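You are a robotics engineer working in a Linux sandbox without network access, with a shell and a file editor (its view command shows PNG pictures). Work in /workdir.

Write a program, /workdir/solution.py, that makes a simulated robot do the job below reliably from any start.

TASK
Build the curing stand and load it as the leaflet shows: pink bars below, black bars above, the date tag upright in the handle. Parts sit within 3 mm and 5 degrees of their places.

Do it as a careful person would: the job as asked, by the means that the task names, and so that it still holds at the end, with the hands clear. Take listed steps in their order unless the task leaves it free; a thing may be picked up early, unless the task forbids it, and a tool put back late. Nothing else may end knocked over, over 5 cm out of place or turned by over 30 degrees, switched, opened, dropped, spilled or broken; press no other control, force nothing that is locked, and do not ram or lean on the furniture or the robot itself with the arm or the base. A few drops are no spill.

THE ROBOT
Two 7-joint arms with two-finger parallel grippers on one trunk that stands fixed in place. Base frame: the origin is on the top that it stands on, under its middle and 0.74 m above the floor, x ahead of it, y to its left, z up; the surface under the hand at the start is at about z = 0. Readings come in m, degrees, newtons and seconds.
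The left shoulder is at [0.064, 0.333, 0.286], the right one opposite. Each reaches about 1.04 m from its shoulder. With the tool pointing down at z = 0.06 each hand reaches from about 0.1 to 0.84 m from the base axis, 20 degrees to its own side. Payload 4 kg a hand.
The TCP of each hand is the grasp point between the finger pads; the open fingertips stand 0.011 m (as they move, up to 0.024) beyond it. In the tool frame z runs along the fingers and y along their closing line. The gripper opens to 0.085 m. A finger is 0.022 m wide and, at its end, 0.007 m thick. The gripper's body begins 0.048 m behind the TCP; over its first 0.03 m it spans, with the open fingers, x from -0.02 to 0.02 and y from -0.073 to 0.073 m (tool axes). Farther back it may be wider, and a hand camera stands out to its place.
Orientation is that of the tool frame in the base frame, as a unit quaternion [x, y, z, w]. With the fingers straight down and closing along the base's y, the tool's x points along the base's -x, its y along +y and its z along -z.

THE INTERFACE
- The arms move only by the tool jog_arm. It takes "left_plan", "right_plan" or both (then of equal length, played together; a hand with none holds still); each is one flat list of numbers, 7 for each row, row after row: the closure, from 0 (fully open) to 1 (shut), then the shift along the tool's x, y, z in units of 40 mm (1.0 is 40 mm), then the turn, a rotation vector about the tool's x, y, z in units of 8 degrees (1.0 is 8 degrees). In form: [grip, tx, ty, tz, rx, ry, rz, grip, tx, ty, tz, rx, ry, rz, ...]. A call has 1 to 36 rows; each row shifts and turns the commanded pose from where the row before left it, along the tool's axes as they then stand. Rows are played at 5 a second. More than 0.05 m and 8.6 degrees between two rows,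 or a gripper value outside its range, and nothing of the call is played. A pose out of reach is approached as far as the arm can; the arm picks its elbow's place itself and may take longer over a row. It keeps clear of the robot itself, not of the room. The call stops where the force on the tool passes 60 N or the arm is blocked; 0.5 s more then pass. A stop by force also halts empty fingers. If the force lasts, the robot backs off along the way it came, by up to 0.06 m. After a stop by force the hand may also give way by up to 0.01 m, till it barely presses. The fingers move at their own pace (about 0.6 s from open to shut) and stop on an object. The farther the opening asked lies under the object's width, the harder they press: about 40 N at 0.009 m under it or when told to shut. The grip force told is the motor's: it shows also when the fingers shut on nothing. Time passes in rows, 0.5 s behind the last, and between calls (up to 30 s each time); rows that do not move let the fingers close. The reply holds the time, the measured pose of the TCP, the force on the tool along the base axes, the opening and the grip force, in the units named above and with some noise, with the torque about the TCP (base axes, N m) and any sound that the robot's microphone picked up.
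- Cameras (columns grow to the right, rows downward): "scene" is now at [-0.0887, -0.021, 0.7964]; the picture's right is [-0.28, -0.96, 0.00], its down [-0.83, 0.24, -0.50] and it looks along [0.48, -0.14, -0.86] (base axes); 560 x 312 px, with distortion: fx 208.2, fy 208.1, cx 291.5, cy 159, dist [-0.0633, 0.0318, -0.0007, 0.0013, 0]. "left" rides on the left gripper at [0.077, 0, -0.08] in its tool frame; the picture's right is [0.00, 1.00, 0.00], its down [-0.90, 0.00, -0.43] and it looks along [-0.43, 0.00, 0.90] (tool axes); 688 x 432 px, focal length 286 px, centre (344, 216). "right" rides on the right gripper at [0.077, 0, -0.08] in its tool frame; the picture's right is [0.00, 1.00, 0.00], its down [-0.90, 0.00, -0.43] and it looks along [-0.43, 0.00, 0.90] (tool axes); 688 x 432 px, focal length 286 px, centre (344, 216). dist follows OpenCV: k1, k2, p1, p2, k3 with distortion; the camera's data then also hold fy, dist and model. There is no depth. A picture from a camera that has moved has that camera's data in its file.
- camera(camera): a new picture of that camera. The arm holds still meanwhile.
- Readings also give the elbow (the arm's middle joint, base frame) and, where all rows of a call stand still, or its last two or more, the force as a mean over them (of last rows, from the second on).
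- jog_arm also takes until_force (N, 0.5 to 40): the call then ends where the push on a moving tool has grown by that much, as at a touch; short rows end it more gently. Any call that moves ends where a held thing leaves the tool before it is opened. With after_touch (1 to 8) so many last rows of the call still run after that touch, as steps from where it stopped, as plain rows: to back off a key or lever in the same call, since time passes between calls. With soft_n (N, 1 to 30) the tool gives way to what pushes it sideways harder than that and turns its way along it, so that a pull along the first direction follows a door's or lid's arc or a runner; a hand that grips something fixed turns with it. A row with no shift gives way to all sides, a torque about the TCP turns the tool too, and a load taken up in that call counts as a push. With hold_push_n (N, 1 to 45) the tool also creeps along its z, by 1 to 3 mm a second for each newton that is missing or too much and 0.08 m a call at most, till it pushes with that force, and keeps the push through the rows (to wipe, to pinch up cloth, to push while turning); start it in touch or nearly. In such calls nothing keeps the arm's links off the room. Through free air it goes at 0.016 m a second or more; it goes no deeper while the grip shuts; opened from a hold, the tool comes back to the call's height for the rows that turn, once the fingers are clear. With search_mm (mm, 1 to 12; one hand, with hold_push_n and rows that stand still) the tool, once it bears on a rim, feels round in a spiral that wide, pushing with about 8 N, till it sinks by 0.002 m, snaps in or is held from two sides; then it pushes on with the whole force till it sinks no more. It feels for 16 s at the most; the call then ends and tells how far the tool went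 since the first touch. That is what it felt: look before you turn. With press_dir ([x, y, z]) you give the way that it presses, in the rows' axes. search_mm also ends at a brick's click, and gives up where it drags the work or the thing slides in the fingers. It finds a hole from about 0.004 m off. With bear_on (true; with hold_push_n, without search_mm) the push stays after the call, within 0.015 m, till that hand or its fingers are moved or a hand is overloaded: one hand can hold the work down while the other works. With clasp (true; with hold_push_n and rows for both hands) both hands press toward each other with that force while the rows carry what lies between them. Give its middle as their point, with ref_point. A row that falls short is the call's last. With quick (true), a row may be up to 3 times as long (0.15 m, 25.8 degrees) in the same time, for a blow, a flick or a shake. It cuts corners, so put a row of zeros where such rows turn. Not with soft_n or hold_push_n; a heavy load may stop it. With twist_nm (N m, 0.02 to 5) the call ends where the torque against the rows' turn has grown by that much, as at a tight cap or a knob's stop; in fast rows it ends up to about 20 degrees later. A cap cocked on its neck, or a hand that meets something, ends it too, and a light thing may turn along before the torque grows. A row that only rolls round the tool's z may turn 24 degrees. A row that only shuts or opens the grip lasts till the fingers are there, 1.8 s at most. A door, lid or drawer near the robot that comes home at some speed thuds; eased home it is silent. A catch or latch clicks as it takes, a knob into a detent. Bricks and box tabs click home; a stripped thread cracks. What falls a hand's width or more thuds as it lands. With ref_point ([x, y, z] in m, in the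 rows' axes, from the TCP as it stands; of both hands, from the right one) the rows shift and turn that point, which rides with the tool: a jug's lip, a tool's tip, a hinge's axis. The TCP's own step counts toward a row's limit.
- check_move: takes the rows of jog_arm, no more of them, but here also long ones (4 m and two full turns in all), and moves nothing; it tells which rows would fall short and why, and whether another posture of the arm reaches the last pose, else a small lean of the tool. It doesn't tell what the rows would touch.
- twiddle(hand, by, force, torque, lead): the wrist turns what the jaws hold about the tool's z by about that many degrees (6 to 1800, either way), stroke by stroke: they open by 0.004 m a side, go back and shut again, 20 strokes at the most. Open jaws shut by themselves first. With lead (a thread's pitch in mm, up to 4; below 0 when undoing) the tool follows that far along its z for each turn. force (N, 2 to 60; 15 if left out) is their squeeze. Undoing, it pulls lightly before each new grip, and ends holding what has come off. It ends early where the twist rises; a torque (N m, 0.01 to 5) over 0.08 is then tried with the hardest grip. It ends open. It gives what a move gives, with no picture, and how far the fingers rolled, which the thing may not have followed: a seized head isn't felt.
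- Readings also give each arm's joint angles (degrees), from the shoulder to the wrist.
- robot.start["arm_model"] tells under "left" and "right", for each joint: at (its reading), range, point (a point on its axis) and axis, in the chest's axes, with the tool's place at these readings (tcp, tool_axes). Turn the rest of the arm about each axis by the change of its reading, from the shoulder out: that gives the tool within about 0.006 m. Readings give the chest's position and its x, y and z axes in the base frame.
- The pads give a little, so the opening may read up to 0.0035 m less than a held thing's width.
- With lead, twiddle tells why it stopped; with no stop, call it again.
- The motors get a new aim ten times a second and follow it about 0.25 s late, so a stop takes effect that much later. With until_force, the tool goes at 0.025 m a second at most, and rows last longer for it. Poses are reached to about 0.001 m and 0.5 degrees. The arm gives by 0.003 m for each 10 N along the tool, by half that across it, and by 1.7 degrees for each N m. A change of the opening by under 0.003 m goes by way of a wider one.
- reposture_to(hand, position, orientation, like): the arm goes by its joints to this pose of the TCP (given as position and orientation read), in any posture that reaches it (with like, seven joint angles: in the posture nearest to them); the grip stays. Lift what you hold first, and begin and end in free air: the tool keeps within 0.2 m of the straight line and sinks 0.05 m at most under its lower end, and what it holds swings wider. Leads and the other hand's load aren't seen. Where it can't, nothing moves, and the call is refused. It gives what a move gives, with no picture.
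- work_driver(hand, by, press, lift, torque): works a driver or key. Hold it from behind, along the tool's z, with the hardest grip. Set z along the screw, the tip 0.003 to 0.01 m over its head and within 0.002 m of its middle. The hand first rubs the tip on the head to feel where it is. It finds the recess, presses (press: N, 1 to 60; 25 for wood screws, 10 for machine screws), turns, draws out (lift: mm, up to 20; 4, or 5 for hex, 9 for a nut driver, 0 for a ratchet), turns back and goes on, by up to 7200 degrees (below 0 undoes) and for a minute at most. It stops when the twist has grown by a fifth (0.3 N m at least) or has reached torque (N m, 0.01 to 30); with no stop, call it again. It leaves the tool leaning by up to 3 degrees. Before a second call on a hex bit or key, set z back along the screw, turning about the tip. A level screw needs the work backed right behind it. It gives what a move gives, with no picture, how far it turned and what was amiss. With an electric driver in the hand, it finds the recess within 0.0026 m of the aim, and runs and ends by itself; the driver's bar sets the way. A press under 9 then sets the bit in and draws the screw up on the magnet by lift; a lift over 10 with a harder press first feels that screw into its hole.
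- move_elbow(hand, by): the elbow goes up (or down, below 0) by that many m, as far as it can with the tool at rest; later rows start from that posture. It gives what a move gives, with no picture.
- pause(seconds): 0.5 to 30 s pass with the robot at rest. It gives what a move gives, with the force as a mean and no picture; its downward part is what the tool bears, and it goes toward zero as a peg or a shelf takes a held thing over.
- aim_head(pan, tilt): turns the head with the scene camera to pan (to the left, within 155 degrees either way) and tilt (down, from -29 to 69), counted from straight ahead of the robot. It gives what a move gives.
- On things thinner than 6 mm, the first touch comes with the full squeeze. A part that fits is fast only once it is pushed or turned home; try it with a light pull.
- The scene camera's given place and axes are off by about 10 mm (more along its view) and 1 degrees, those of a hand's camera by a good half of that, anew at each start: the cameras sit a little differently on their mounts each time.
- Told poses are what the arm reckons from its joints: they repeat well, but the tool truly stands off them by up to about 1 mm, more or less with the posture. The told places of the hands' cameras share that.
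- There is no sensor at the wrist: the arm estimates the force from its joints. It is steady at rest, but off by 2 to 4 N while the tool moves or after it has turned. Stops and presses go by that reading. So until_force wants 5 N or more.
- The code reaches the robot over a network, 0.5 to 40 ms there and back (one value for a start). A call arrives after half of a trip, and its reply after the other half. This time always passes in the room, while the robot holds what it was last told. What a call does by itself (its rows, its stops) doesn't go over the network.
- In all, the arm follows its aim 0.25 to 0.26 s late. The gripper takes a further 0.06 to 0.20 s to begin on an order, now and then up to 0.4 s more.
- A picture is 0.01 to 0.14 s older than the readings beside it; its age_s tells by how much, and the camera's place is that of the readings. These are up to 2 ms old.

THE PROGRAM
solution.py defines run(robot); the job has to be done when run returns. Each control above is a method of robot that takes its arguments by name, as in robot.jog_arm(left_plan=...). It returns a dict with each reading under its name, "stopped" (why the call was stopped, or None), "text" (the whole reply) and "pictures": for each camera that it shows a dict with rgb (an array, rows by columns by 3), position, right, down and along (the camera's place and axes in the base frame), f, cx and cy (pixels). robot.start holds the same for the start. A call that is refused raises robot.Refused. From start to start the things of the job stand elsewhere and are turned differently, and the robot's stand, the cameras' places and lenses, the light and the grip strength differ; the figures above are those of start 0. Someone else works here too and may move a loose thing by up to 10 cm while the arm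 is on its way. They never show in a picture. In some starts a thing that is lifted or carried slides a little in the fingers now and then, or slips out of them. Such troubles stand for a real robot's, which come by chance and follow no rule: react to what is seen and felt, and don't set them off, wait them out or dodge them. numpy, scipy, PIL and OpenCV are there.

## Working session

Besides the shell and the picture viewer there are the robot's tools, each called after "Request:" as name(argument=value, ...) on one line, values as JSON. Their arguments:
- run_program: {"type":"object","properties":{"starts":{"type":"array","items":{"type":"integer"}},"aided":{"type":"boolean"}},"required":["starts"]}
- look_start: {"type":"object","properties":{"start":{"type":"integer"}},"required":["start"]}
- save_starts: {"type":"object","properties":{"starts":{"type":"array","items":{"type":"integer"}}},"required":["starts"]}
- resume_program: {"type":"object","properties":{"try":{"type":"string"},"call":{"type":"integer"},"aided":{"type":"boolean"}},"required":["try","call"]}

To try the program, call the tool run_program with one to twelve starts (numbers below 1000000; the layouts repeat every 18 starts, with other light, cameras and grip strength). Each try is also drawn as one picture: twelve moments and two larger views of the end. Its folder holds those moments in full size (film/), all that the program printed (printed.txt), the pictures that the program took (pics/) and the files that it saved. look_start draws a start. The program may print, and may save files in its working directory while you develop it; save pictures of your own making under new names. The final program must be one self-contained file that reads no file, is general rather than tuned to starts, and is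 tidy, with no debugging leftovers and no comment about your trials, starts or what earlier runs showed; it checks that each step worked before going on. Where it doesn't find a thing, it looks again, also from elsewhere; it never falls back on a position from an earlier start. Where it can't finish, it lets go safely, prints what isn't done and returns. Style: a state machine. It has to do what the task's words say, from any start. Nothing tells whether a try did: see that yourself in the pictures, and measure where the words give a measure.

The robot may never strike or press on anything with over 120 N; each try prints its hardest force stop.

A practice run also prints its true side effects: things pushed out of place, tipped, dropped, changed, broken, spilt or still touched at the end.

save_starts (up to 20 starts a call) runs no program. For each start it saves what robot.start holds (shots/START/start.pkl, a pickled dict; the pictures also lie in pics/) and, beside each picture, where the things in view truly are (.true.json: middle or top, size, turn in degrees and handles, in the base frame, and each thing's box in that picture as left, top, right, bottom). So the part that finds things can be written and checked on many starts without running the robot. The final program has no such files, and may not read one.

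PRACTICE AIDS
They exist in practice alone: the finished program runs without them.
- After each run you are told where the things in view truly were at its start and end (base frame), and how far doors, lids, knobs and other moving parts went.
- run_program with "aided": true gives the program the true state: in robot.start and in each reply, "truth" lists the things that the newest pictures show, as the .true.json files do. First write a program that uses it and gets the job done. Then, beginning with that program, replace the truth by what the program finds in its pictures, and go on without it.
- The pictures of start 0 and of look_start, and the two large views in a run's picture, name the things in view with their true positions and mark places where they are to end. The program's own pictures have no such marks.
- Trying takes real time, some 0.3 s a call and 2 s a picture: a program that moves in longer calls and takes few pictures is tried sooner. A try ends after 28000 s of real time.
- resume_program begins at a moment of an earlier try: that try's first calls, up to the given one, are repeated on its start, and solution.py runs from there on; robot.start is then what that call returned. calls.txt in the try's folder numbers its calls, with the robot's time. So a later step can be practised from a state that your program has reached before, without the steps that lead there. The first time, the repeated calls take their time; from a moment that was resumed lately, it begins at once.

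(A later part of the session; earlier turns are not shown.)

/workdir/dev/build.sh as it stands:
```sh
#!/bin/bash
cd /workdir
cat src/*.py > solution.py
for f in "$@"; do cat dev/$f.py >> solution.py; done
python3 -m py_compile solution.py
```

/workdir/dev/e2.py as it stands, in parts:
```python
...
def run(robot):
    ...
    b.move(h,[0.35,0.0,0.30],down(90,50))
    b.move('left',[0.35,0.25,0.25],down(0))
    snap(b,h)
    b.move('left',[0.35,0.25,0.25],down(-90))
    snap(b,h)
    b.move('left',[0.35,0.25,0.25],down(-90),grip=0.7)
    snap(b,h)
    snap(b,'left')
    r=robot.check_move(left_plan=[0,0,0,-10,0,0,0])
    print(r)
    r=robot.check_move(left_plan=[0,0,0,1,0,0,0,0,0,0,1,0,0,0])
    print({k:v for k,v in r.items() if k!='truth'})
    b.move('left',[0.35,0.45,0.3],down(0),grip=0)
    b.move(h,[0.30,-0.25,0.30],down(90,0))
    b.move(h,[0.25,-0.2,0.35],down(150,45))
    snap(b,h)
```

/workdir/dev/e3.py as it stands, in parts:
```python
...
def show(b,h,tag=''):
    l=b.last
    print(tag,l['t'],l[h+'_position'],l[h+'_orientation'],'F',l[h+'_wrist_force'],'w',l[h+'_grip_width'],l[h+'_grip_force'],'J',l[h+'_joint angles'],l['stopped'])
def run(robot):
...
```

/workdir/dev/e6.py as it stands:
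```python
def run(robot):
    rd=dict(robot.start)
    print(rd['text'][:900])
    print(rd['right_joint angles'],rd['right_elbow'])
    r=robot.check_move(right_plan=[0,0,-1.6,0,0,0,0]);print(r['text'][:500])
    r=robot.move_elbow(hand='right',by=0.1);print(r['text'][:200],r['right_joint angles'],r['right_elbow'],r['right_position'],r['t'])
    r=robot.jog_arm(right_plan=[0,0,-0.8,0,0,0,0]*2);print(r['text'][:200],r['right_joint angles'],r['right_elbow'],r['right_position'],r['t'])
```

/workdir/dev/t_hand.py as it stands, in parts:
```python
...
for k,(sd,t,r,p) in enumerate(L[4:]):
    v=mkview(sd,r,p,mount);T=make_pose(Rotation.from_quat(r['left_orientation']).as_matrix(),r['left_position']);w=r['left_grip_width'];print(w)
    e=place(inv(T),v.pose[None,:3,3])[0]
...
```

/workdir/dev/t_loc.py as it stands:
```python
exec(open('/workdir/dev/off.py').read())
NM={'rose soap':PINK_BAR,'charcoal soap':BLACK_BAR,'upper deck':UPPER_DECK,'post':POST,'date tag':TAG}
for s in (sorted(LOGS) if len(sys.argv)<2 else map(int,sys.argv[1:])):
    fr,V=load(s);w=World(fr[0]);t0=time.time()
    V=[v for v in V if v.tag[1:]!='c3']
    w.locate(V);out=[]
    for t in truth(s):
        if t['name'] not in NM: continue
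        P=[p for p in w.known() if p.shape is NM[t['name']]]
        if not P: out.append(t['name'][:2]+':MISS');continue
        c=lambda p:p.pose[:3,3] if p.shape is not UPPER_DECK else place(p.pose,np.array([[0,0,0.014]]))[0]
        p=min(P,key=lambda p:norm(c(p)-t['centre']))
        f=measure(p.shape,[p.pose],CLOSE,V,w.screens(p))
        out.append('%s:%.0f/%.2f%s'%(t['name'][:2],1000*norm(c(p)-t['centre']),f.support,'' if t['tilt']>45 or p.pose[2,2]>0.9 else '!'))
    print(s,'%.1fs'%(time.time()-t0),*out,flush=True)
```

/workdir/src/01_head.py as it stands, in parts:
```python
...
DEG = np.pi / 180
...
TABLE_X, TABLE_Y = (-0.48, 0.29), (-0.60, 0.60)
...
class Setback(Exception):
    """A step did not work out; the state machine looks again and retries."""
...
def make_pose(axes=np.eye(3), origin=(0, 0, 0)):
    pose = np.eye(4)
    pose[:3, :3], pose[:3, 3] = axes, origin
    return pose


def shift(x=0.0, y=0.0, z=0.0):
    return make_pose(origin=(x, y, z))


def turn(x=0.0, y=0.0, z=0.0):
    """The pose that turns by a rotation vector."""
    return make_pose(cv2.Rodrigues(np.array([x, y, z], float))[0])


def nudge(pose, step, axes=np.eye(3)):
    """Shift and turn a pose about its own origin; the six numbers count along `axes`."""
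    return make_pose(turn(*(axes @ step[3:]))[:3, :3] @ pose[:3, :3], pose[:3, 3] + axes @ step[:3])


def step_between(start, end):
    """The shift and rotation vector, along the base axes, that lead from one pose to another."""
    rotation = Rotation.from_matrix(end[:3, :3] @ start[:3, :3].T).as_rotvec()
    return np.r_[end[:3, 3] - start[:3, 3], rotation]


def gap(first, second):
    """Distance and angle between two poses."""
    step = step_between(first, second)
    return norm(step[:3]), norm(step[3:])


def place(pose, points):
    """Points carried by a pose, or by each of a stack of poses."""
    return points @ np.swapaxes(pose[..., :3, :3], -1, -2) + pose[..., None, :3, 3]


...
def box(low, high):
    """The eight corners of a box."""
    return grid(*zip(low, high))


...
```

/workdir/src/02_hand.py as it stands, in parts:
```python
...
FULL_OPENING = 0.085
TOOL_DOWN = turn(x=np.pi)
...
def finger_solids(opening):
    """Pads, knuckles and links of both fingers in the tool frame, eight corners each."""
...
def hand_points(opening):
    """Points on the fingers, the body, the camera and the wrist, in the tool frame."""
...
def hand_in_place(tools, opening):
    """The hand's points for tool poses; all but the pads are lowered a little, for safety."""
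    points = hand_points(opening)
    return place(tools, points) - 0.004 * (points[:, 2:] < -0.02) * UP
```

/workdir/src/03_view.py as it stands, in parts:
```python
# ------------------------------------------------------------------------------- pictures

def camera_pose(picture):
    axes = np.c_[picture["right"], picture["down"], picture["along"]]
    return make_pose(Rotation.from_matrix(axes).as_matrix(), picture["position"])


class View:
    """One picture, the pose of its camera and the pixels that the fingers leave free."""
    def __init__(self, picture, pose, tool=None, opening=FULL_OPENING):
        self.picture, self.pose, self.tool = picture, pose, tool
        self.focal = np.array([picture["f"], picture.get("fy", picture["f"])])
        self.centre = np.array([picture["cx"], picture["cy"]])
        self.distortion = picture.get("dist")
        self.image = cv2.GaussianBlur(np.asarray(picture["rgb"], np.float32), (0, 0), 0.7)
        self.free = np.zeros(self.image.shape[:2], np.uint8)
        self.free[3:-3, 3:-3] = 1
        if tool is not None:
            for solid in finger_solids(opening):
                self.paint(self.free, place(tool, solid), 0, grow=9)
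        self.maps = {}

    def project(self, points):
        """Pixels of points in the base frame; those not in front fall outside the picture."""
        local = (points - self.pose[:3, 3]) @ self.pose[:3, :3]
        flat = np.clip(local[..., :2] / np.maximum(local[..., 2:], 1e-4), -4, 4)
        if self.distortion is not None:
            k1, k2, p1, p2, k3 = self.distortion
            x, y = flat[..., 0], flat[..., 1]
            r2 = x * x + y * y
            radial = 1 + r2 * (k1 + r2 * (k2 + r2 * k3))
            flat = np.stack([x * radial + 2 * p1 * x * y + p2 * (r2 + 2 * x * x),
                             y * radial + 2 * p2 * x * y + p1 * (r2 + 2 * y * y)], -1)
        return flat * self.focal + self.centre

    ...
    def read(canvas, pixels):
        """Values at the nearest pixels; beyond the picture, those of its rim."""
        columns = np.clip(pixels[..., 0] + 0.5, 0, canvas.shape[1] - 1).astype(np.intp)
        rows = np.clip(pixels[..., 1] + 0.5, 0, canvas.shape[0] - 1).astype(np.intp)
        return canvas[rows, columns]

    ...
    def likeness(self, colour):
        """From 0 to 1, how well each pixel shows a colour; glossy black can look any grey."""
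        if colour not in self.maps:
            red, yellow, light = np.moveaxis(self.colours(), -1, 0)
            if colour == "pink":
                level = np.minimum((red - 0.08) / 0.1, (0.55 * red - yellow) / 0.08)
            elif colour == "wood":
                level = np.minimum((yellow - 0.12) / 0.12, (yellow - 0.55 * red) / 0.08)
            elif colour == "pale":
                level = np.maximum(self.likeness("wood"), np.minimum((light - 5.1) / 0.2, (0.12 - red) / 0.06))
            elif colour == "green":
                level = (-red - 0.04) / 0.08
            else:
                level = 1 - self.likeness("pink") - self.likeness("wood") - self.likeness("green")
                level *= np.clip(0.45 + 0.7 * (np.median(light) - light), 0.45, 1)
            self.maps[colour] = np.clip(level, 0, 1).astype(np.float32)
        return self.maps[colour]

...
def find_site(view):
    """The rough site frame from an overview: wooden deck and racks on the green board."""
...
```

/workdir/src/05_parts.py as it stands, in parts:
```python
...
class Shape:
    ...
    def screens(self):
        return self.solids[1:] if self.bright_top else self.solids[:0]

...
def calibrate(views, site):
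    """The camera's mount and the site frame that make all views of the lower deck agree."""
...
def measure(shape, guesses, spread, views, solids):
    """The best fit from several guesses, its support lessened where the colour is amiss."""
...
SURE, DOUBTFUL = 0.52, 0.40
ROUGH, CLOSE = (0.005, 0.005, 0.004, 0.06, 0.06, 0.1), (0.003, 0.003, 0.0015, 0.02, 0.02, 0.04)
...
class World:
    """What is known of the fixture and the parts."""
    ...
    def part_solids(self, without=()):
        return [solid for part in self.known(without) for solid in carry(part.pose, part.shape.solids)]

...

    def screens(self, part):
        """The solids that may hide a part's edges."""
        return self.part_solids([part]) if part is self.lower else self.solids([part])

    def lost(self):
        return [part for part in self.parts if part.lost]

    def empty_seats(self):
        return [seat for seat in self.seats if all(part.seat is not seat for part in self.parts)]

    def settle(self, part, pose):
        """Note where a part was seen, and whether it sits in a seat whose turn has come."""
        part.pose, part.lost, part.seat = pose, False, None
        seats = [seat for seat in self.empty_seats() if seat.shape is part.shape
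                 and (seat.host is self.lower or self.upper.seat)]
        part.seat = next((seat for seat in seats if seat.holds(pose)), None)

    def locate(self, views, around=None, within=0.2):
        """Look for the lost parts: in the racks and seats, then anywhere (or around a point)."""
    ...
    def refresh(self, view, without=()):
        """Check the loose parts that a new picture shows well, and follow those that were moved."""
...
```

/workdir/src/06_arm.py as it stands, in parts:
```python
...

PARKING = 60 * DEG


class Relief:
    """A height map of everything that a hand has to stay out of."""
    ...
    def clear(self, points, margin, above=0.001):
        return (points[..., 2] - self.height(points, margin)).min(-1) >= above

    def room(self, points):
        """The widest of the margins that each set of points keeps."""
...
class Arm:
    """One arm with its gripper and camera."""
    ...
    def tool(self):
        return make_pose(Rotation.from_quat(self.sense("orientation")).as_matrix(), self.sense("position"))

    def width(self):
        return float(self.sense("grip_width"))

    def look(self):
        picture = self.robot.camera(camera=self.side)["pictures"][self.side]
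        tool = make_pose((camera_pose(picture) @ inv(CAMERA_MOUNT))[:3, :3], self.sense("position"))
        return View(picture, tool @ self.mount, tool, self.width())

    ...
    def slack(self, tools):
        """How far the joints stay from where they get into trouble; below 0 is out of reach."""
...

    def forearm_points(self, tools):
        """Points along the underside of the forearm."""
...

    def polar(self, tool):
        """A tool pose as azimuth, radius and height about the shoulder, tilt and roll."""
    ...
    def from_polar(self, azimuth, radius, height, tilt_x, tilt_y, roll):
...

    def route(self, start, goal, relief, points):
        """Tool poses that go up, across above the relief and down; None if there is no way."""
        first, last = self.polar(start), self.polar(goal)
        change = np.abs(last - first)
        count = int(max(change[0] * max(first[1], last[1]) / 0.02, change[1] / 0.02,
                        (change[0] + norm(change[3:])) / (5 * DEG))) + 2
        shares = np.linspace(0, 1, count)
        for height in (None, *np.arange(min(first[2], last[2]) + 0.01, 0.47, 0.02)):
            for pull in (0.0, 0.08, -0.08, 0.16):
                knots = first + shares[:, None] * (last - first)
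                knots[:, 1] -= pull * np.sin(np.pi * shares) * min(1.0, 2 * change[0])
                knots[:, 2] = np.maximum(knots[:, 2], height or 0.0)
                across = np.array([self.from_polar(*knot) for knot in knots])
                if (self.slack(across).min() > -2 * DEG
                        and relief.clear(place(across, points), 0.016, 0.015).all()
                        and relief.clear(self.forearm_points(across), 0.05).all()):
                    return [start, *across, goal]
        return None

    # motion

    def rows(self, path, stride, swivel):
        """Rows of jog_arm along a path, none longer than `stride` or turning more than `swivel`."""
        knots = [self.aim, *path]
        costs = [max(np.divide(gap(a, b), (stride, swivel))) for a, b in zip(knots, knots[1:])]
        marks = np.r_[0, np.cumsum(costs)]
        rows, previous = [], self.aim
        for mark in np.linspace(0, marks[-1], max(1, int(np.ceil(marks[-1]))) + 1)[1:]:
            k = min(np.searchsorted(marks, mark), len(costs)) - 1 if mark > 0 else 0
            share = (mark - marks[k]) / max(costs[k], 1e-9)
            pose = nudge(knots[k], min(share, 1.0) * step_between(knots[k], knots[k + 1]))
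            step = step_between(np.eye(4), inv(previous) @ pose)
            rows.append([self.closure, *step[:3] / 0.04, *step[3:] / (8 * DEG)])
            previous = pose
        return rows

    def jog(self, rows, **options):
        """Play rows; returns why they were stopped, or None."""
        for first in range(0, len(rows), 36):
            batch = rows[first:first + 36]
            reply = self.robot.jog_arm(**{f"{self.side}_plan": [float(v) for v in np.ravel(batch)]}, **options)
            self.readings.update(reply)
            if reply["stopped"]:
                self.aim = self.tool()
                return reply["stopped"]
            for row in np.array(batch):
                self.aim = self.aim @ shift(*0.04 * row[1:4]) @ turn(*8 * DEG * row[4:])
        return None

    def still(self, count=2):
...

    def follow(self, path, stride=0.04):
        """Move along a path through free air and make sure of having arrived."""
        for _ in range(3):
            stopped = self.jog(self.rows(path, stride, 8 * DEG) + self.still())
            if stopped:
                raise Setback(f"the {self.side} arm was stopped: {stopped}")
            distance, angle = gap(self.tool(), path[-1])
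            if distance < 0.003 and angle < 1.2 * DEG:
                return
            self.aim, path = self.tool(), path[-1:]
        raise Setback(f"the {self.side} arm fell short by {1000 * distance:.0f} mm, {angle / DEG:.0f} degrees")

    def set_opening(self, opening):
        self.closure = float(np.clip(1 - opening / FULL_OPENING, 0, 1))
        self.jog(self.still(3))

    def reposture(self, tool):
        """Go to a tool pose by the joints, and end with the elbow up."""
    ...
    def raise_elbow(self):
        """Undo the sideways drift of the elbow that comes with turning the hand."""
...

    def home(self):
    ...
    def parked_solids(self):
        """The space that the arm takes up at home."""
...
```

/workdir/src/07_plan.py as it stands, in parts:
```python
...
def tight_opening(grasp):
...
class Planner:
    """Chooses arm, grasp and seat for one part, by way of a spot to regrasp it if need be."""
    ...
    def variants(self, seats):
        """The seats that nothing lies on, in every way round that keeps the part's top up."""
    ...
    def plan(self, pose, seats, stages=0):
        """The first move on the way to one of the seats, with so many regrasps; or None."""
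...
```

```bash
cd /workdir && python3 - <<'EOF'
p='src/03_view.py';s=open(p).read()
s=s.replace('''                level = 1 - self.likeness("pink") - self.likeness("wood") - self.likeness("green")
                level *= np.clip(0.45 + 0.7 * (np.median(light) - light), 0.45, 1)
''','''                darkness = np.median(light) - light
                level = np.maximum(1 - self.likeness("wood") - self.likeness("green"), (darkness - 0.4) / 0.5)
                level = (np.minimum(level, 1) - self.likeness("pink")) * np.clip(0.45 + 0.7 * darkness, 0.45, 1)
''')
open(p,'w').write(s)

p='src/06_arm.py';s=open(p).read()
old=s[s.index('    def route(self'):s.index('    # motion')]
new='''    def route(self, start, goal, relief, points, margin):
        """Tool poses across the relief, from above the start to above the goal; or None."""
        first, last = self.polar(start), self.polar(goal)
        change = np.abs(last - first)
        count = int(max(change[0] * max(first[1], last[1]) / 0.02, change[1] / 0.02, change[2] / 0.02,
                        (change[0] + norm(change[3:])) / (5 * DEG))) + 2
        shares = np.linspace(0, 1, count)
        for height in (0.0, *np.arange(min(first[2], last[2]) + 0.01, 0.47, 0.02)):
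            for pull in (0.0, 0.08, -0.08, 0.16):
                knots = first + shares[:, None] * (last - first)
                knots[:, 1] -= pull * np.sin(np.pi * shares) * min(1.0, 2 * change[0])
                knots[:, 2] = np.maximum(knots[:, 2], height)
                across = np.array([self.from_polar(*knot) for knot in knots])
                if (self.slack(across).min() > -2 * DEG
                        and relief.clear(place(across, points), margin, HEADROOM).all()
                        and relief.clear(self.forearm_points(across), 0.05).all()):
                    return list(across)
        return None

'''
s=s.replace(old,new)
s=s.replace('PARKING = 60 * DEG\n','PARKING, HEADROOM = 60 * DEG, 0.015\n')
old=s[s.index('    def rows(self'):s.index('    def jog(self')]
new='''    def rows(self, legs, stride=0.04):
        """Rows of jog_arm along lists of poses, none longer than `stride`, with a halt after each."""
        rows, previous = [], self.aim
        for leg in legs:
            knots = [previous, *leg]
            costs = [max(np.divide(gap(a, b), (stride, 8 * DEG))) + 1e-9 for a, b in zip(knots, knots[1:])]
            marks = np.r_[0, np.cumsum(costs)]
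            for mark in np.linspace(0, marks[-1], int(marks[-1]) + 2)[1:] if marks[-1] > 1e-4 else ():
                k = min(np.searchsorted(marks, mark), len(costs)) - 1
                pose = nudge(knots[k], min((mark - marks[k]) / costs[k], 1.0) * step_between(knots[k], knots[k + 1]))
                step = step_between(np.eye(4), inv(previous) @ pose)
                rows.append([self.closure, *step[:3] / 0.04, *step[3:] / (8 * DEG)])
                previous = pose
            rows += self.still(1)
        return rows

'''
s=s.replace(old,new)
old=s[s.index('    def follow(self'):s.index('    def set_opening')]
new='''    def follow(self, *legs, stride=0.04):
        """Move along lists of poses through free air and make sure of having arrived."""
        goal = legs[-1][-1]
        for _ in range(3):
            stopped = self.jog(self.rows(legs, stride) + self.still(1))
            if stopped:
                raise Setback(f"the {self.side} arm was stopped: {stopped}")
            distance, angle = gap(self.tool(), goal)
            if distance < 0.003 and angle < 1.2 * DEG:
                return
            self.aim, legs = self.tool(), [[goal]]
        raise Setback(f"the {self.side} arm fell short by {1000 * distance:.0f} mm, {angle / DEG:.0f} degrees")

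    def servo(self, goal, point):
        """Go to a pose nearby, then work off the error that is read at a point in the tool frame."""
        self.follow([goal], stride=0.015)
        for _ in range(4):
            error = inv(self.tool() @ shift(*point)) @ goal @ shift(*point)
            distance, angle = gap(np.eye(4), error)
            if distance < 0.0003 and angle < 0.2 * DEG:
                return
            if self.jog(self.rows([[self.aim @ shift(*point) @ error @ shift(*-point)]]) + self.still(1)):
                raise Setback(f"the {self.side} arm was stopped")

    def lower(self, drop, stride, force):
        """Go straight down until the tool is pushed back; returns why it stopped, or None."""
        return self.jog(self.rows([[shift(z=-drop) @ self.aim]], stride), until_force=force)

'''
s=s.replace(old,new)
open(p,'w').write(s)
EOF
cat > src/08_job.py <<'EOF'
# ------------------------------------------------------------------------------- the job

class State(Enum):
    PREPARE = auto()
    SURVEY = auto()
    SEARCH = auto()
    CHOOSE = auto()
    APPROACH = auto()
    GRASP = auto()
    CARRY = auto()
    ALIGN = auto()
    INSERT = auto()
    RELEASE = auto()
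    CHECK = auto()
    RECOVER = auto()
    FINISH = auto()
    DONE = auto()


# Camera stations of the left arm in the site frame: x, y, z and heading; the right arm mirrors them.
OVERVIEWS = ((-0.06, 0.52, 0.36, 45), (0.07, 0.38, 0.36, 0), (-0.02, 0.30, 0.36, -90), (-0.12, 0.20, 0.36, 0))
CLOSE_UPS = ((-0.01, 0.0, 0.20, 0), (-0.03, 0.01, 0.20, -90), (-0.03, 0.04, 0.20, 70))
IN_HAND = (0.004, 0.0004, 0.004, 0.008, 0.07, 0.008)
DECK_PLAY = (0.0015, 0.0015, 0.001, 0.004, 0.004, 0.008)
MOST_SETBACKS = 30


class Job:
    """The state machine.  Each state is a method that returns the next state."""

    def __init__(self, robot):
        self.robot, self.readings = robot, dict(robot.start)
        self.arms = [Arm(robot, side, self.readings) for side in ("left", "right")]
        self.arm = self.world = self.part = self.move = self.held = None
        self.failures, self.setbacks, self.searches, self.tries = Counter(), 0, 0, 0

    def run(self, state=State.PREPARE):
        while state is not State.DONE:
            try:
                state = getattr(self, state.name.lower())()
            except (Setback, self.robot.Refused) as setback:
                print(f"{state.name.lower()}: {setback}")
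                self.setbacks += 1
                if state is State.FINISH:
                    return
                state = State.RECOVER if self.setbacks < MOST_SETBACKS else State.FINISH

    # moving about

    def airspace(self):
        """What the working hand travels above; a blanket covers parts that may have been moved."""
        other = self.arms[self.arm is self.arms[0]]
        blanket = box((TABLE_X[0], TABLE_Y[0], 0), (TABLE_X[1], TABLE_Y[1], 0.15 if self.world.lost() else 0.095))
        solids = self.world.solids([self.part] if self.held is not None else [])
        return Relief(solids + other.parked_solids() + [place(self.world.site, blanket)])

    def load(self):
        """Points on the hand and on what it holds, in the tool frame."""
        if self.held is None:
            return hand_points(round(FULL_OPENING * (1 - self.arm.closure), 3))
        return np.vstack([hand_points(self.move.grasp.width), place(self.held, self.part.shape.points)])

    def above(self, tool, relief, margin):
        """The lowest pose at or straight above a tool pose that is clear of the relief."""
        points = place(tool, self.load())
        return shift(z=max(0.0, (relief.height(points, margin) - points[:, 2]).max() + HEADROOM + 0.002)) @ tool

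    def travel(self, goal):
        """Go straight up, across to above the goal, and down as far as the air is surely free."""
        arm, relief = self.arm, self.airspace()
        for margin in (0.016, 0.008, 0.002):
            start, end = self.above(arm.aim, relief, margin), self.above(goal, relief, margin)
            across = arm.route(start, end, relief, self.load(), margin) if max(start[2, 3], end[2, 3]) < 0.5 else None
            if across:
                arm.follow(across[:1], across[1:], [end])
                arm.raise_elbow()
                return
        raise Setback(f"the {arm.side} arm finds no way")

    def use(self, arm):
        """Park the working arm unless it is this one."""
        if self.arm not in (None, arm):
            self.travel(self.arm.home())
        self.arm = arm

    def look_from(self, stations):
        views = []
        for x, y, z, yaw in stations:
            side = self.arm.outward
            self.travel(self.world.site @ shift(x, side * y, z) @ turn(z=side * yaw * DEG) @ TOOL_DOWN)
            views.append(self.arm.look())
        return views

    # states

    def prepare(self):
        for arm in self.arms:
            raised = arm.tool()
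            raised[0, 3], raised[2, 3] = min(raised[0, 3], 0.42), max(raised[2, 3], 0.33)
            arm.follow([raised, make_pose(raised[:3, :3], (0.38, 0.36 * arm.outward, 0.38))])
        for arm in self.arms:
            arm.reposture(arm.home())
        for pan, tilt in ((0, 62), (20, 55), (-20, 55)):
            self.robot.aim_head(pan=pan, tilt=tilt)
            picture = self.robot.camera(camera="scene")["pictures"]["scene"]
            score, site = find_site(View(picture, camera_pose(picture)))
            if score > 0.7:
                self.world = World(site)
                return State.SURVEY
        raise Setback("the board with the lower deck is not in sight")

    def survey(self):
        views = []
        for arm in self.arms:
            self.use(arm)
            seen = self.look_from(OVERVIEWS + CLOSE_UPS)
            arm.mount, site = calibrate(seen[len(OVERVIEWS):] + seen[:len(OVERVIEWS)], self.world.site)
            views += [view.remounted(arm.mount) for view in seen]
            self.world = World(site)
        self.world.locate(views)
        return State.CHOOSE

    def search(self):
        self.searches += 1
        if self.searches > 6:
            return State.FINISH
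        views = []
        for arm in sorted(self.arms, key=lambda arm: arm is not self.arm):
            self.use(arm)
            views += self.look_from(OVERVIEWS)
        self.world.locate(views)
        return State.CHOOSE

    def choose(self):
        world = self.world
        if not world.empty_seats():
            return State.FINISH
        if world.lost():
            return State.SEARCH
        shape = world.empty_seats()[0].shape
        seats = [seat for seat in world.empty_seats() if seat.shape is shape]
        planners = [Planner(world, self.arms, part, self.failures) for part in world.known()
                    if part.shape is shape and not part.seat]
        for stages in range(3):
            plans = [(planner.plan(planner.part.pose, planner.variants(seats), stages), planner.part) for planner in planners]
            plans = [(move, part) for move, part in plans if move]
            if plans:
                self.move, self.part = min(plans, key=lambda plan: plan[0].cost + 0.7 * (plan[0].arm is not self.arm))
                return State.APPROACH
        print(f"no way to take a {shape.name}")
        return State.FINISH

    def approach(self):
        world, part, move = self.world, self.part, self.move
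        self.use(move.arm)
        tool = move.start @ move.grasp.tool
        move.arm.set_opening(FULL_OPENING)
        self.travel(shift(z=0.045) @ tool @ shift(z=-0.1 * norm(tool[:2, 2])))
        view = move.arm.look()
        found = measure(part.shape, [move.start], CLOSE, [view], world.screens(part))
        world.refresh(view, [part])
        if found.support < SURE:
            part.lost = True
            return State.SEARCH
        distance, angle = gap(move.start, found.pose)
        part.pose = move.start = found.pose
        return State.GRASP if distance < 0.004 and angle < 4 * DEG else State.CHOOSE

    def grasp(self):
        arm, part, move = self.arm, self.part, self.move
        tool, relief = move.start @ move.grasp.tool, Relief(self.world.solids([part]))
        openings = [round(min(tight_opening(move.grasp) + extra, FULL_OPENING), 4) for extra in (0, 0.004, 0.008, 0.014)]
        opening = max(openings, key=lambda opening: min(relief.room(hand_in_place(tool[None], opening))[0], 0.006)
                      + 0.3 * opening)
        arm.set_opening(opening)
        self.travel(tool)
        tips = place(tool, np.vstack(finger_solids(opening)))[:, 2].min()
        drop = max(place(move.start, part.shape.points)[:, 2].max() - tips, 0.0) + 0.006
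        arm.servo(shift(z=drop) @ tool, np.zeros(3))
        if arm.lower(drop, 0.005, 12):
            raise Setback(f"the fingers met something on their way to the {part.shape.name}")
        arm.servo(tool, np.zeros(3))
        arm.set_opening(0.0)
        if abs(arm.width() - move.grasp.width) > 0.004:
            raise Setback(f"the fingers did not close on the {part.shape.name}")
        self.held, part.seat = inv(move.grasp.tool), None
        arm.follow([shift(z=0.025) @ arm.aim], stride=0.008)
        return State.CARRY

    def carry(self):
        seat = self.move.seat
        self.travel(shift(z=seat.depth + 0.02) @ seat.pose @ inv(self.held))
        self.tries = 0
        return State.ALIGN

    def sight(self):
        """Measure the held part and the deck that it is to go into, in one picture."""
        shape, host, view = self.part.shape, self.move.seat.host, self.arm.look()
        solids = self.world.solids([self.part])
        found = fit(shape, view.tool @ self.held, IN_HAND, [view], solids, view.tool[:3, :3])
        if found.support < DOUBTFUL:
            raise Setback(f"the {shape.name} does not show in the hand")
        self.held = inv(view.tool) @ found.pose
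        solids = self.world.screens(host, [self.part]) + carry(found.pose, shape.solids)
        deck = fit(host.shape, host.pose, DECK_PLAY, [view], solids)
        if deck.support > SURE and deck.count > 40:
            host.pose = deck.pose

    def align(self):
        seat = self.move.seat
        foot = np.array([0, 0, self.part.shape.points[:, 2].min()])
        for height in (0.012, 0.003):
            self.sight()
            goal = shift(z=seat.depth + height) @ seat.pose @ inv(self.held)
            self.arm.follow([make_pose(goal[:3, :3], np.r_[goal[:2, 3], self.arm.aim[2, 3]])])
            self.arm.servo(goal, place(self.held, foot[None])[0])
        return State.INSERT

    def insert(self):
        arm, seat = self.arm, self.move.seat
        arm.lower(seat.depth + 0.008, 0.002, 8)
        if (arm.tool() @ self.held)[2, 3] - seat.pose[2, 3] < 0.003:
            return State.RELEASE
        self.tries += 1
        arm.follow([shift(z=0.015) @ arm.aim], stride=0.008)
        if self.tries > 3:
            raise Setback(f"the {self.part.shape.name} does not go in")
        return State.ALIGN

    def release(self):
        arm, part, move = self.arm, self.part, self.move
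        arm.set_opening(tight_opening(move.grasp))
        self.held, part.pose = None, move.seat.pose
        arm.follow([shift(z=0.04) @ arm.aim], stride=0.01)
        return State.CHECK

    def check(self):
        world, part = self.world, self.part
        self.arm.set_opening(FULL_OPENING)
        self.travel(self.arm.aim)
        view = self.arm.look()
        found = measure(part.shape, [part.pose], CLOSE, [view], world.screens(part))
        if found.support < SURE:
            part.lost = True
        else:
            world.settle(part, found.pose)
        return State.CHOOSE

    def recover(self):
        return State.FINISH

    def finish(self):
        if self.arm:
            self.travel(self.arm.home())
        missing = Counter(seat.shape.name for seat in self.world.empty_seats()) if self.world else {}
        print("not in place: " + ", ".join(f"{count} x {name}" for name, count in missing.items()) if missing else "done")
        return State.DONE


def run(robot):
    Job(robot).run()
EOF
python3 - <<'EOF'
p='/workdir/src/03_view.py';s=open(p).read()
s=s.replace("self.picture, self.pose, self.tool = picture, pose, tool\n","self.picture, self.pose, self.tool, self.opening = picture, pose, tool, opening\n")
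s=s.replace('''    def project(self, points):''','''    def remounted(self, mount):
        return View(self.picture, self.tool @ mount, self.tool, self.opening)

    def project(self, points):''')
open(p,'w').write(s)
p='/workdir/src/05_parts.py';s=open(p).read()
s=s.replace('''    def screens(self, part):
        """The solids that may hide a part's edges."""
        return self.part_solids([part]) if part is self.lower else self.solids([part])
''','''    def screens(self, part, without=()):
        """The solids that may hide a part's edges."""
        return (self.part_solids if part is self.lower else self.solids)([part, *without])
''')
open(p,'w').write(s)
EOF
cat > dev/log.py <<'EOF'


# ---- dev logging
import pickle, time, traceback, os
np.set_printoptions(precision=2, suppress=True, linewidth=200)
_LOG = open('log.txt', 'w'); _N = [0, 0]; _JOB = [None]
def L(*a):
    print(*a, file=_LOG, flush=True)
def _mm(step): return np.r_[1000 * step[:3], step[3:] / DEG]
class _Robot:
    def __init__(s, r): s._r = r; s.start = r.start; s.Refused = r.Refused
    def __getattr__(s, n):
        f = getattr(s._r, n)
        def g(**k):
            r = f(**k); _N[0] += 1
            sd = 'left' if 'left_plan' in k or k.get('hand') == 'left' else 'right'
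            if n != 'camera':
                o = {a: b for a, b in k.items() if not a.endswith('plan') and a not in ('position', 'orientation', 'like', 'hand')}
                L('   #%d %.0fs %s %s rows=%d %s p=%s F=%s w=%.1f g=%.0f J=%s%s' % (_N[0], r['t'], n, sd[0], len(k.get(sd + '_plan', [])) // 7, o or '', 1000 * np.array(r[sd + '_position']), np.round(r[sd + '_wrist_force']), 1000 * r[sd + '_grip_width'], r[sd + '_grip_force'], np.round(r[sd + '_joint angles']).astype(int), ' STOP ' + str(r['stopped']) if r['stopped'] else ''))
                known = ('t:', 'left_', 'right_', 'chest', 'head ', 'pictures')
                extra = [l for l in r['text'].splitlines() if not l.startswith(known)]
                if extra: L('      text', extra)
            return r
        return g
def _snap(job):
    w = job.world
    if w is None: return None
    return dict(site=w.site, lower=w.lower.pose, parts=[(p.pose, p.lost, w.seats.index(p.seat) if p.seat else None) for p in w.parts],
                part=w.parts.index(job.part) if job.part in w.parts else None, held=job.held, mounts=[a.mount for a in job.arms],
                aims=[a.aim for a in job.arms], closures=[a.closure for a in job.arms], arm=job.arms.index(job.arm) if job.arm else None)
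_look = Arm.look
def _lk(self):
    v = _look(self); _N[1] += 1
    os.makedirs('v', exist_ok=True)
    pic = {k: x for k, x in v.picture.items() if k != 'rgb'}
    pickle.dump((self.side, pic, v.pose, v.tool, v.opening, _snap(_JOB[0])), open('v%03d.pkl' % _N[0], 'wb'))
    v.num = _N[0]; L('   #%d look' % _N[0], self.side)
    return v
Arm.look = _lk
_fit = fit
def fit(shape, guess, spread, views, solids=(), axes=np.eye(3), **k):
    f = _fit(shape, guess, spread, views, solids, axes, **k)
    if len(views) == 1 and not k:
        st = step_between(guess, f.pose); st = np.r_[st[:3] @ axes, st[3:] @ axes]
        L('      fit', shape.name, 's=%.2f n=%d' % (f.support, f.count), 'd', _mm(st), 'sig', _mm(f.sigma), 'at', 1000 * f.pose[:3, 3])
    return f
def _wrap(name):
    f = getattr(Job, name)
    def g(self):
        t0 = time.process_time(); L('%s (#%d)' % (name.upper(), _N[0]))
        pickle.dump(_snap(self), open('s%03d.pkl' % _N[0], 'wb')) if name == 'choose' else None
        try: r = f(self)
        except Exception as e:
            L('  !!', repr(e)); raise
        if name == 'choose' and r is State.APPROACH:
            m = self.move; L('  ->', self.part.shape.name, self.world.parts.index(self.part), m.arm.side, 'cost %.1f lean %.0f width %.0f depth %.0f' % (m.cost, m.grasp.lean / DEG, 1000 * m.grasp.width, 1000 * m.seat.depth), 'from', 1000 * m.start[:3, 3], 'to', 1000 * m.seat.pose[:3, 3], 'cpu %.1f' % (time.process_time() - t0))
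        if name in ('survey', 'search', 'inspect'):
            L('  lost', [p.shape.name for p in self.world.lost()], 'cpu %.1f' % (time.process_time() - t0))
        if name == 'check': L('  seat', bool(self.part.seat), 'lost', self.part.lost)
        if name == 'insert' and self.held is not None: L('  left', _mm(step_between(self.move.seat.pose, self.arm.tool() @ self.held)))
        return r
    setattr(Job, name, g)
for _s in State:
    if _s is not State.DONE: _wrap(_s.name.lower())
def run(robot):
    _JOB[0] = job = Job(_Robot(robot))
    try: job.run()
    except Exception:
        L(traceback.format_exc()); raise
EOF
sed -i "/os.makedirs('v'/d" dev/log.py; dev/build.sh log && python3 dev/t_loc.py 10 15
```

```text
10 7.7s up:1/0.75 po:0/0.62 po:0/0.68 po:1/0.69 po:1/0.74 ro:1/0.76 ro:0/0.69 ro:1/0.77 ro:0/0.80 ch:0/0.67 ch:1/0.59 ch:1/0.75 ch:1/0.74 da:1/0.74
15 7.6s up:1/0.81 po:1/0.74 po:1/0.72 po:1/0.72 po:1/0.73 ro:1/0.81 ro:1/0.80 ro:1/0.73 ro:1/0.77 ch:0/0.66 ch:1/0.77 ch:1/0.73 ch:2/0.74 da:1/0.74
```

Request:
run_program(starts=[0])

```text
start 0: the program ran to its end; ended at 320 s after 193 calls; force stops 0; side effects: none; picture: runs/012_start0/film.png
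truly, at the start (base frame, m): upper deck middle [0.232, -0.13, 0.035], turned -90.0 degrees; post middle [0.272, 0.085, 0.077], turned -90.0 degrees; post middle [0.272, 0.15, 0.077], turned -90.0 degrees; post middle [0.272, -0.345, 0.077], turned -90.0 degrees; post middle [0.272, -0.41, 0.077], turned -90.0 degrees; rose soap middle [0.356, 0.377, 0.042], turned -85.0 degrees; rose soap middle [0.111, -0.183, 0.042], turned 64.0 degrees; rose soap middle [0.334, 0.206, 0.051], turned 42.0 degrees; rose soap middle [0.505, -0.6, 0.014], turned 40.0 degrees; charcoal soap middle [0.193, -0.504, 0.051], turned -36.0 degrees; charcoal soap middle [0.424, 0.219, 0.051], turned 164.0 degrees; charcoal soap middle [0.348, -0.338, 0.051], turned -130.0 degrees; charcoal soap middle [0.226, 0.227, 0.051], turned -5.0 degrees; date tag middle [0.199, -0.377, 0.036], turned -90.0 degrees; leaflet middle [0.582, -0.13, 0.133], turned -90.0 degrees; lower deck middle [0.392, -0.13, 0.021], turned -90.0 degrees
truly, at the end (base frame, m): upper deck middle [0.232, -0.13, 0.035], turned -90.0 degrees; post middle [0.272, 0.085, 0.077], turned -90.0 degrees; post middle [0.272, 0.15, 0.077], turned -90.0 degrees; post middle [0.272, -0.345, 0.077], turned -90.0 degrees; post middle [0.272, -0.41, 0.077], turned -90.0 degrees; rose soap middle [0.393, -0.175, 0.069], turned 180.0 degrees; rose soap middle [0.392, -0.226, 0.069], turned -180.0 degrees; rose soap middle [0.393, -0.035, 0.069], turned 0.0 degrees; rose soap middle [0.504, -0.59, 0.014], turned 40.0 degrees; charcoal soap middle [0.193, -0.504, 0.051], turned -36.0 degrees; charcoal soap middle [0.424, 0.219, 0.051], turned 164.0 degrees; charcoal soap middle [0.348, -0.338, 0.051], turned -130.0 degrees; charcoal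 soap middle [0.226, 0.227, 0.051], turned -5.0 degrees; date tag middle [0.2, -0.378, 0.036], turned -90.0 degrees
grasp: the right arm fell short by 8 mm, 1 degrees
finish: the right arm was stopped: stopped in row 3 (right hand): the held thing left the tool; the commanded pose is now the measured one
```

```bash
cd /workdir && sed -n '/^CHOOSE/,$p' runs/012_start0/log.txt | cut -c1-230 | head -130
```

```text
CHOOSE (#43)
  -> pink bar 6 right cost 0.0 lean 0 width 28 depth 8 from [335.06 206.16  50.07] to [392.48 -35.21  66.5 ] cpu 1.2
APPROACH (#43)
   #44 107s jog_arm r rows=3  p=[ 361.5 -168.9  200.6] F=[1. 5. 2.] w=85.1 g=0 J=[ 44  12  20 115  -5  53 -92]
      text ["right joints allow a turn about the tool's z of: [90.0, -350.0]"]
   #45 111s jog_arm r rows=19  p=[331.2 206.8 130.5] F=[-0.  4.  2.] w=85.1 g=0 J=[ 58  49 -10  65   8  67 -26]
      text ["right joints allow a turn about the tool's z of: [180.0, -230.0]"]
   #46 112s jog_arm r rows=3  p=[335.4 206.2 130. ] F=[-0.  3.  2.] w=85.1 g=0 J=[ 58  49 -10  65   8  66 -26]
      text ["right joints allow a turn about the tool's z of: [180.0, -230.0]"]
   #47 look right
      fit pink bar s=0.71 n=103 d [-1.07 -1.06 -0.15 -0.18  0.16 -0.31] sig [0.52 0.46 0.81 0.51 0.57 0.53] at [333.99 205.1   49.91]
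      fit post s=0.91 n=38 d [-0.6  -0.69 -0.   -0.05 -0.07 -0.  ] sig [1.83 1.75 1.5  0.89 0.92 2.29] at [271.91 149.26  77.23]
      fit post s=0.79 n=46 d [-0.02 -0.38  0.   -0.04 -0.02 -0.  ] sig [1.04 1.45 1.32 1.   0.86 2.29] at [272.54  84.46  77.44]
      fit black bar s=0.65 n=115 d [-0.42 -0.66  0.2  -0.38  0.18 -0.22] sig [0.49 0.36 0.75 0.33 0.75 0.36] at [424.98 218.36  49.59]
GRASP (#47)
   #48 114s jog_arm r rows=3  p=[335.4 206.2 130. ] F=[-0.  3.  1.] w=49.9 g=0 J=[ 58  49 -10  65   8  66 -26]
      text ["right joints allow a turn about the tool's z of: [180.0, -230.0]"]
   #49 116s jog_arm r rows=6  p=[334.3 204.9 133.3] F=[0. 4. 0.] w=49.9 g=0 J=[ 58  48 -10  65   8  67 -26]
      text ["right joints allow a turn about the tool's z of: [180.0, -230.0]"]
   #50 117s jog_arm r rows=3  p=[334.5 204.3 119.5] F=[-1.  4. -0.] w=49.9 g=0 J=[ 58  49 -10  66   8  65 -26]
      text ["right joints allow a turn about the tool's z of: [180.0, -230.0]"]
   #51 118s jog_arm r rows=3  p=[334.4 205.4 118.1] F=[-1.  4.  0.] w=49.9 g=0 J=[ 58  50 -10  66   8  65 -26]
      text ["right joints allow a turn about the tool's z of: [180.0, -230.0]"]
   #52 119s jog_arm r rows=3  p=[333.2 205.6 119.4] F=[-2.  3. -0.] w=50.4 g=0 J=[ 58  49 -10  66   8  65 -26]
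      text ["right joints allow a turn about the tool's z of: [180.0, -230.0]"]
   #53 120s jog_arm r rows=3  p=[334.3 205.2 118.2] F=[0. 4. 0.] w=49.9 g=0 J=[ 58  50 -10  66   8  66 -26]
      text ["right joints allow a turn about the tool's z of: [180.0, -230.0]"]
   #54 122s jog_arm r rows=3  p=[334.2 205.5 119.5] F=[0. 4. 0.] w=49.9 g=0 J=[ 58  50 -10  66   8  66 -26]
      text ["right joints allow a turn about the tool's z of: [180.0, -230.0]"]
   #55 124s jog_arm r rows=8 {'until_force': 12} p=[334.2 204.5  84.5] F=[ 1. -0.  0.] w=49.9 g=0 J=[ 58  52 -10  68   9  61 -26]
      text ["right joints allow a turn about the tool's z of: [180.0, -230.0]"]
   #56 125s jog_arm r rows=3  p=[334.2 204.6  84.8] F=[ 1. -0.  0.] w=49.9 g=0 J=[ 58  52 -10  68   9  60 -26]
      text ["right joints allow a turn about the tool's z of: [180.0, -230.0]"]
   #57 126s jog_arm r rows=3  p=[334.1 205.5  83.7] F=[ 1. -1.  0.] w=49.9 g=0 J=[ 58  52 -10  68   9  61 -26]
      text ["right joints allow a turn about the tool's z of: [180.0, -230.0]"]
   #58 127s jog_arm r rows=3  p=[334.4 205.6  85.1] F=[ 1. -0.  0.] w=49.9 g=0 J=[ 58  52 -10  68   9  61 -26]
      text ["right joints allow a turn about the tool's z of: [180.0, -230.0]"]
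   #59 128s jog_arm r rows=3  p=[333.9 204.6  84.4] F=[ 1. -0.  1.] w=49.9 g=0 J=[ 58  52 -10  68   9  60 -26]
      text ["right joints allow a turn about the tool's z of: [180.0, -230.0]"]
   #60 129s jog_arm r rows=3  p=[333.7 205.7  84.1] F=[ 0. -0.  1.] w=49.9 g=0 J=[ 58  52 -10  68   9  61 -26]
      text ["right joints allow a turn about the tool's z of: [180.0, -230.0]"]
   #61 131s jog_arm r rows=3  p=[333.7 205.8  84.2] F=[ 0. -0.  1.] w=27.9 g=40 J=[ 58  52 -10  68   9  61 -26]
      text ["right joints allow a turn about the tool's z of: [180.0, -230.0]"]
   #62 132s jog_arm r rows=6  p=[333.8 205.3 108.5] F=[-0.  0. -2.] w=27.9 g=39 J=[ 58  50 -10  66   8  64 -26]
      text ["right joints allow a turn about the tool's z of: [180.0, -230.0]"]
CARRY (#62)
   #63 136s jog_arm r rows=13  p=[392.8 -36.  187. ] F=[-0. -1. -0.] w=27.9 g=40 J=[ 41  25   0  98   0  57 -41]
      text ["right joints allow a turn about the tool's z of: [190.0, -280.0]"]
ALIGN (#63)
   #64 look right
      fit pink bar s=0.63 n=56 d [-0.64  0.1  -0.74  0.05  0.46  0.06] sig [0.69 0.28 0.65 0.39 0.48 0.4 ] at [392.3  -36.06 153.24]
      fit lower deck s=0.88 n=243 d [ 0.06  0.07  0.07 -0.01 -0.02  0.02] sig [0.23 0.23 0.42 0.16 0.2  0.1 ] at [ 392.54 -130.14   33.07]
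   #65 137s jog_arm r rows=3  p=[393.8 -36.3 187.7] F=[ 0. -1.  0.] w=27.9 g=40 J=[ 41  25  -1  97   0  58 -41]
      text ["right joints allow a turn about the tool's z of: [190.0, -280.0]"]
   #66 139s jog_arm r rows=7  p=[393.7 -36.2 119.8] F=[-1. -0. -1.] w=27.9 g=40 J=[ 41  31  -1 102   0  47 -41]
      text ["right joints allow a turn about the tool's z of: [190.0, -270.0]"]
   #67 140s jog_arm r rows=3  p=[393.8 -35.1 120.5] F=[-0. -0. -1.] w=27.9 g=40 J=[ 41  31  -1 102   0  47 -41]
      text ["right joints allow a turn about the tool's z of: [190.0, -270.0]"]
   #68 141s jog_arm r rows=3  p=[393.7 -34.1 119.8] F=[ 0. -0. -1.] w=27.9 g=40 J=[ 41  32   0 102   0  47 -42]
      text ["right joints allow a turn about the tool's z of: [190.0, -270.0]"]
   #69 142s jog_arm r rows=3  p=[393.1 -35.2 120.8] F=[ 0.  0. -1.] w=27.9 g=40 J=[ 40  31  -1 102   0  47 -41]
      text ["right joints allow a turn about the tool's z of: [190.0, -270.0]"]
   #70 143s jog_arm r rows=3  p=[393.  -35.1 120.3] F=[ 1. -0. -0.] w=27.9 g=40 J=[ 41  31  -1 102   0  47 -41]
      text ["right joints allow a turn about the tool's z of: [190.0, -270.0]"]
   #71 look right
      fit pink bar s=0.69 n=55 d [ 0.6   0.08 -0.27  0.07  0.42  0.04] sig [0.42 0.28 0.51 0.38 0.37 0.4 ] at [392.81 -35.21  86.81]
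      fit lower deck s=0.81 n=179 d [-0.18 -0.08 -0.15 -0.   -0.01  0.  ] sig [0.26 0.25 0.35 0.15 0.2  0.11] at [ 392.36 -130.22   32.92]
   #72 144s jog_arm r rows=3  p=[393.2 -35.2 119.8] F=[-0. -0.  0.] w=27.9 g=40 J=[ 40  31  -1 102   0  47 -41]
      text ["right joints allow a turn about the tool's z of: [190.0, -270.0]"]
   #73 146s jog_arm r rows=3  p=[393.4 -36.  110.8] F=[ 0.  0. -1.] w=27.9 g=40 J=[ 40  32  -1 103   0  46 -40]
      text ["right joints allow a turn about the tool's z of: [190.0, -270.0]"]
   #74 147s jog_arm r rows=3  p=[392.4 -34.8 110.2] F=[ 0. -1. -1.] w=27.9 g=40 J=[ 41  32   0 102   0  46 -41]
      text ["right joints allow a turn about the tool's z of: [190.0, -270.0]"]
   #75 148s jog_arm r rows=3  p=[393.2 -35.  111.2] F=[ 0. -0. -1.] w=27.9 g=40 J=[ 40  32  -1 102   0  46 -41]
      text ["right joints allow a turn about the tool's z of: [190.0, -270.0]"]
   #76 149s jog_arm r rows=3  p=[393.2 -35.  111.1] F=[ 0. -0. -0.] w=27.9 g=39 J=[ 40  32  -1 102   0  46 -41]
      text ["right joints allow a turn about the tool's z of: [190.0, -270.0]"]
   #77 150s jog_arm r rows=3  p=[392.4 -35.4 110.5] F=[ 0. -1. -1.] w=27.9 g=40 J=[ 41  32   0 102   0  46 -42]
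      text ["right joints allow a turn about the tool's z of: [190.0, -270.0]"]
INSERT (#77)
   #78 152s jog_arm r rows=10 {'until_force': 8} p=[392.6 -34.8 102.6] F=[-1.  0.  2.] w=27.9 g=40 J=[ 41  33   0 103   0  45 -42] STOP stopped in row 8 (right hand): the force on the tool changed by as much as was asked; the comm
      text ["right joints allow a turn about the tool's z of: [190.0, -270.0]", "stopped in row 8 (right hand): the force on the tool changed by as much as was asked; the commanded pose now lies on the row's line, as far along as 
  left [-0.22  0.04  2.73 -0.21 -0.06 -0.58]
RELEASE (#78)
   #79 154s jog_arm r rows=3  p=[392.6 -34.8 102.5] F=[-0.  0.  2.] w=36.3 g=0 J=[ 41  33   0 103   0  45 -42]
      text ["right joints allow a turn about the tool's z of: [190.0, -270.0]"]
   #80 156s jog_arm r rows=7  p=[392.5 -34.7 142.4] F=[-0.  1. -1.] w=36.3 g=0 J=[ 41  29   0 100   0  51 -42]
      text ["right joints allow a turn about the tool's z of: [190.0, -270.0]"]
CHECK (#80)
   #81 157s jog_arm r rows=3  p=[392.1 -34.8 142.1] F=[-0.  1.  0.] w=85.1 g=0 J=[ 41  30   0 100   0  51 -41]
      text ["right joints allow a turn about the tool's z of: [190.0, -270.0]"]
   #82 158s jog_arm r rows=4  p=[392.1 -34.8 142.1] F=[0. 1. 0.] w=85.1 g=0 J=[ 41  30   0 100   0  51 -41]
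      text ["right joints allow a turn about the tool's z of: [190.0, -270.0]"]
   #83 look right
      fit pink bar s=0.72 n=94 d [-1.13 -0.11  0.72  0.05 -0.01 -0.36] sig [0.67 0.38 0.74 0.54 0.9  0.48] at [391.18 -35.32  67.11]
  seat True lost False
CHOOSE (#83)
  -> pink bar 3 left cost 0.2 lean 0 width 28 depth 8 from [356.61 376.96  41.14] to [ 392.36 -175.21   66.43] cpu 0.8
APPROACH (#83)
   #84 165s jog_arm r rows=24  p=[ 273.5 -693.7  330.8] F=[-2.  0.  0.] w=85.1 g=0 J=[-38  16  30  85  -8  81   8]
      text ["right joints allow a turn about the tool's z of: [230.0, -180.0]"]
   #85 166s jog_arm r rows=3  p=[ 270.3 -693.7  330.3] F=[-1.  0.  1.] w=85.1 g=0 J=[-38  16  30  85  -8  81   8]
      text ["right joints allow a turn about the tool's z of: [230.0, -180.0]"]
   #86 167s move_elbow r rows=0 {'by': 0.2} p=[ 270.4 -693.7  330.2] F=[-1.  0.  1.] w=85.1 g=0 J=[-38  16  30  85  -8  81   8]
      text ['right hand out of reach, approached as far as the arm can: row 1']
   #87 168s jog_arm l rows=3  p=[269.8 693.8 330.1] F=[1. 8. 3.] w=85.1 g=0 J=[-32  17  39  85 -11  82  11]
      text ["left joints allow a turn about the tool's z of: [170.0, -230.0]"]
   #88 171s jog_arm l rows=15  p=[354.7 376.3 124.2] F=[1. 7. 1.] w=85.1 g=0 J=[ 15  17  30 129 -14  37 -70]
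      text ["left joints allow a turn about the tool's z of: [350.0, -180.0]"]
   #89 172s move_elbow l rows=0 {'by': 0.2} p=[354.7 376.4 124.3] F=[1. 7. 1.] w=85.1 g=0 J=[ 15  17  30 129 -14  37 -70]
      text ['left hand out of reach, approached as far as the arm can: row 1']
   #90 look left
      fit pink bar s=0.79 n=103 d [-0.23 -0.67 -0.21  0.01 -0.12 -0.68] sig [0.27 0.45 0.67 0.6  0.41 0.4 ] at [356.38 376.29  40.93]
      fit black bar s=0.72 n=68 d [-0.36 -1.97  0.16 -0.04  0.18  0.07] sig [0.57 1.48 1.27 1.08 0.73 0.92] at [425.04 217.06  49.56]
GRASP (#90)
   #91 174s jog_arm l rows=3  p=[354.7 376.4 124.2] F=[1. 7. 1.] w=50.4 g=0 J=[ 15  17  30 129 -14  37 -70]
      text ["left joints allow a turn about the tool's z of: [350.0, -180.0]"]
   #92 176s jog_arm l rows=6  p=[354.5 375.5 134.3] F=[-0.  5.  1.] w=50.4 g=0 J=[ 16  16  30 128 -13  39 -71]
      text ["left joints allow a turn about the tool's z of: [350.0, -180.0]"]
   #93 176s move_elbow l rows=0 {'by': 0.2} p=[354.5 375.5 134.3] F=[-0.  5.  1.] w=50.4 g=0 J=[ 16  16  30 128 -13  39 -71]
      text ['left hand out of reach, approached as far as the arm can: row 1']
   #94 178s jog_arm l rows=4  p=[355.  375.5 111.3] F=[0. 7. 5.] w=50.4 g=0 J=[ 14  19  28 130 -16  34 -68]
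      text ["left joints allow a turn about the tool's z of: [350.0, -180.0]"]
   #95 179s jog_arm l rows=3  p=[356.6 376.3 109.3] F=[-0.  6.  4.] w=50.4 g=0 J=[ 13  19  28 130 -17  33 -67]
      text ["left joints allow a turn about the tool's z of: [350.0, -180.0]"]
   #96 180s jog_arm l rows=3  p=[355.5 376.4 109.9] F=[1. 7. 3.] w=50.4 g=0 J=[ 13  19  28 131 -17  33 -67]
      text ["left joints allow a turn about the tool's z of: [350.0, -180.0]"]
   #97 181s jog_arm l rows=3  p=[356.5 376.6 109.7] F=[1. 6. 4.] w=50.4 g=0 J=[ 13  19  28 130 -17  34 -68]
      text ["left joints allow a turn about the tool's z of: [350.0, -180.0]"]
   #98 182s jog_arm l rows=3  p=[356.4 376.6 109.8] F=[0. 7. 1.] w=50.4 g=0 J=[ 13  19  28 130 -17  33 -67]
```

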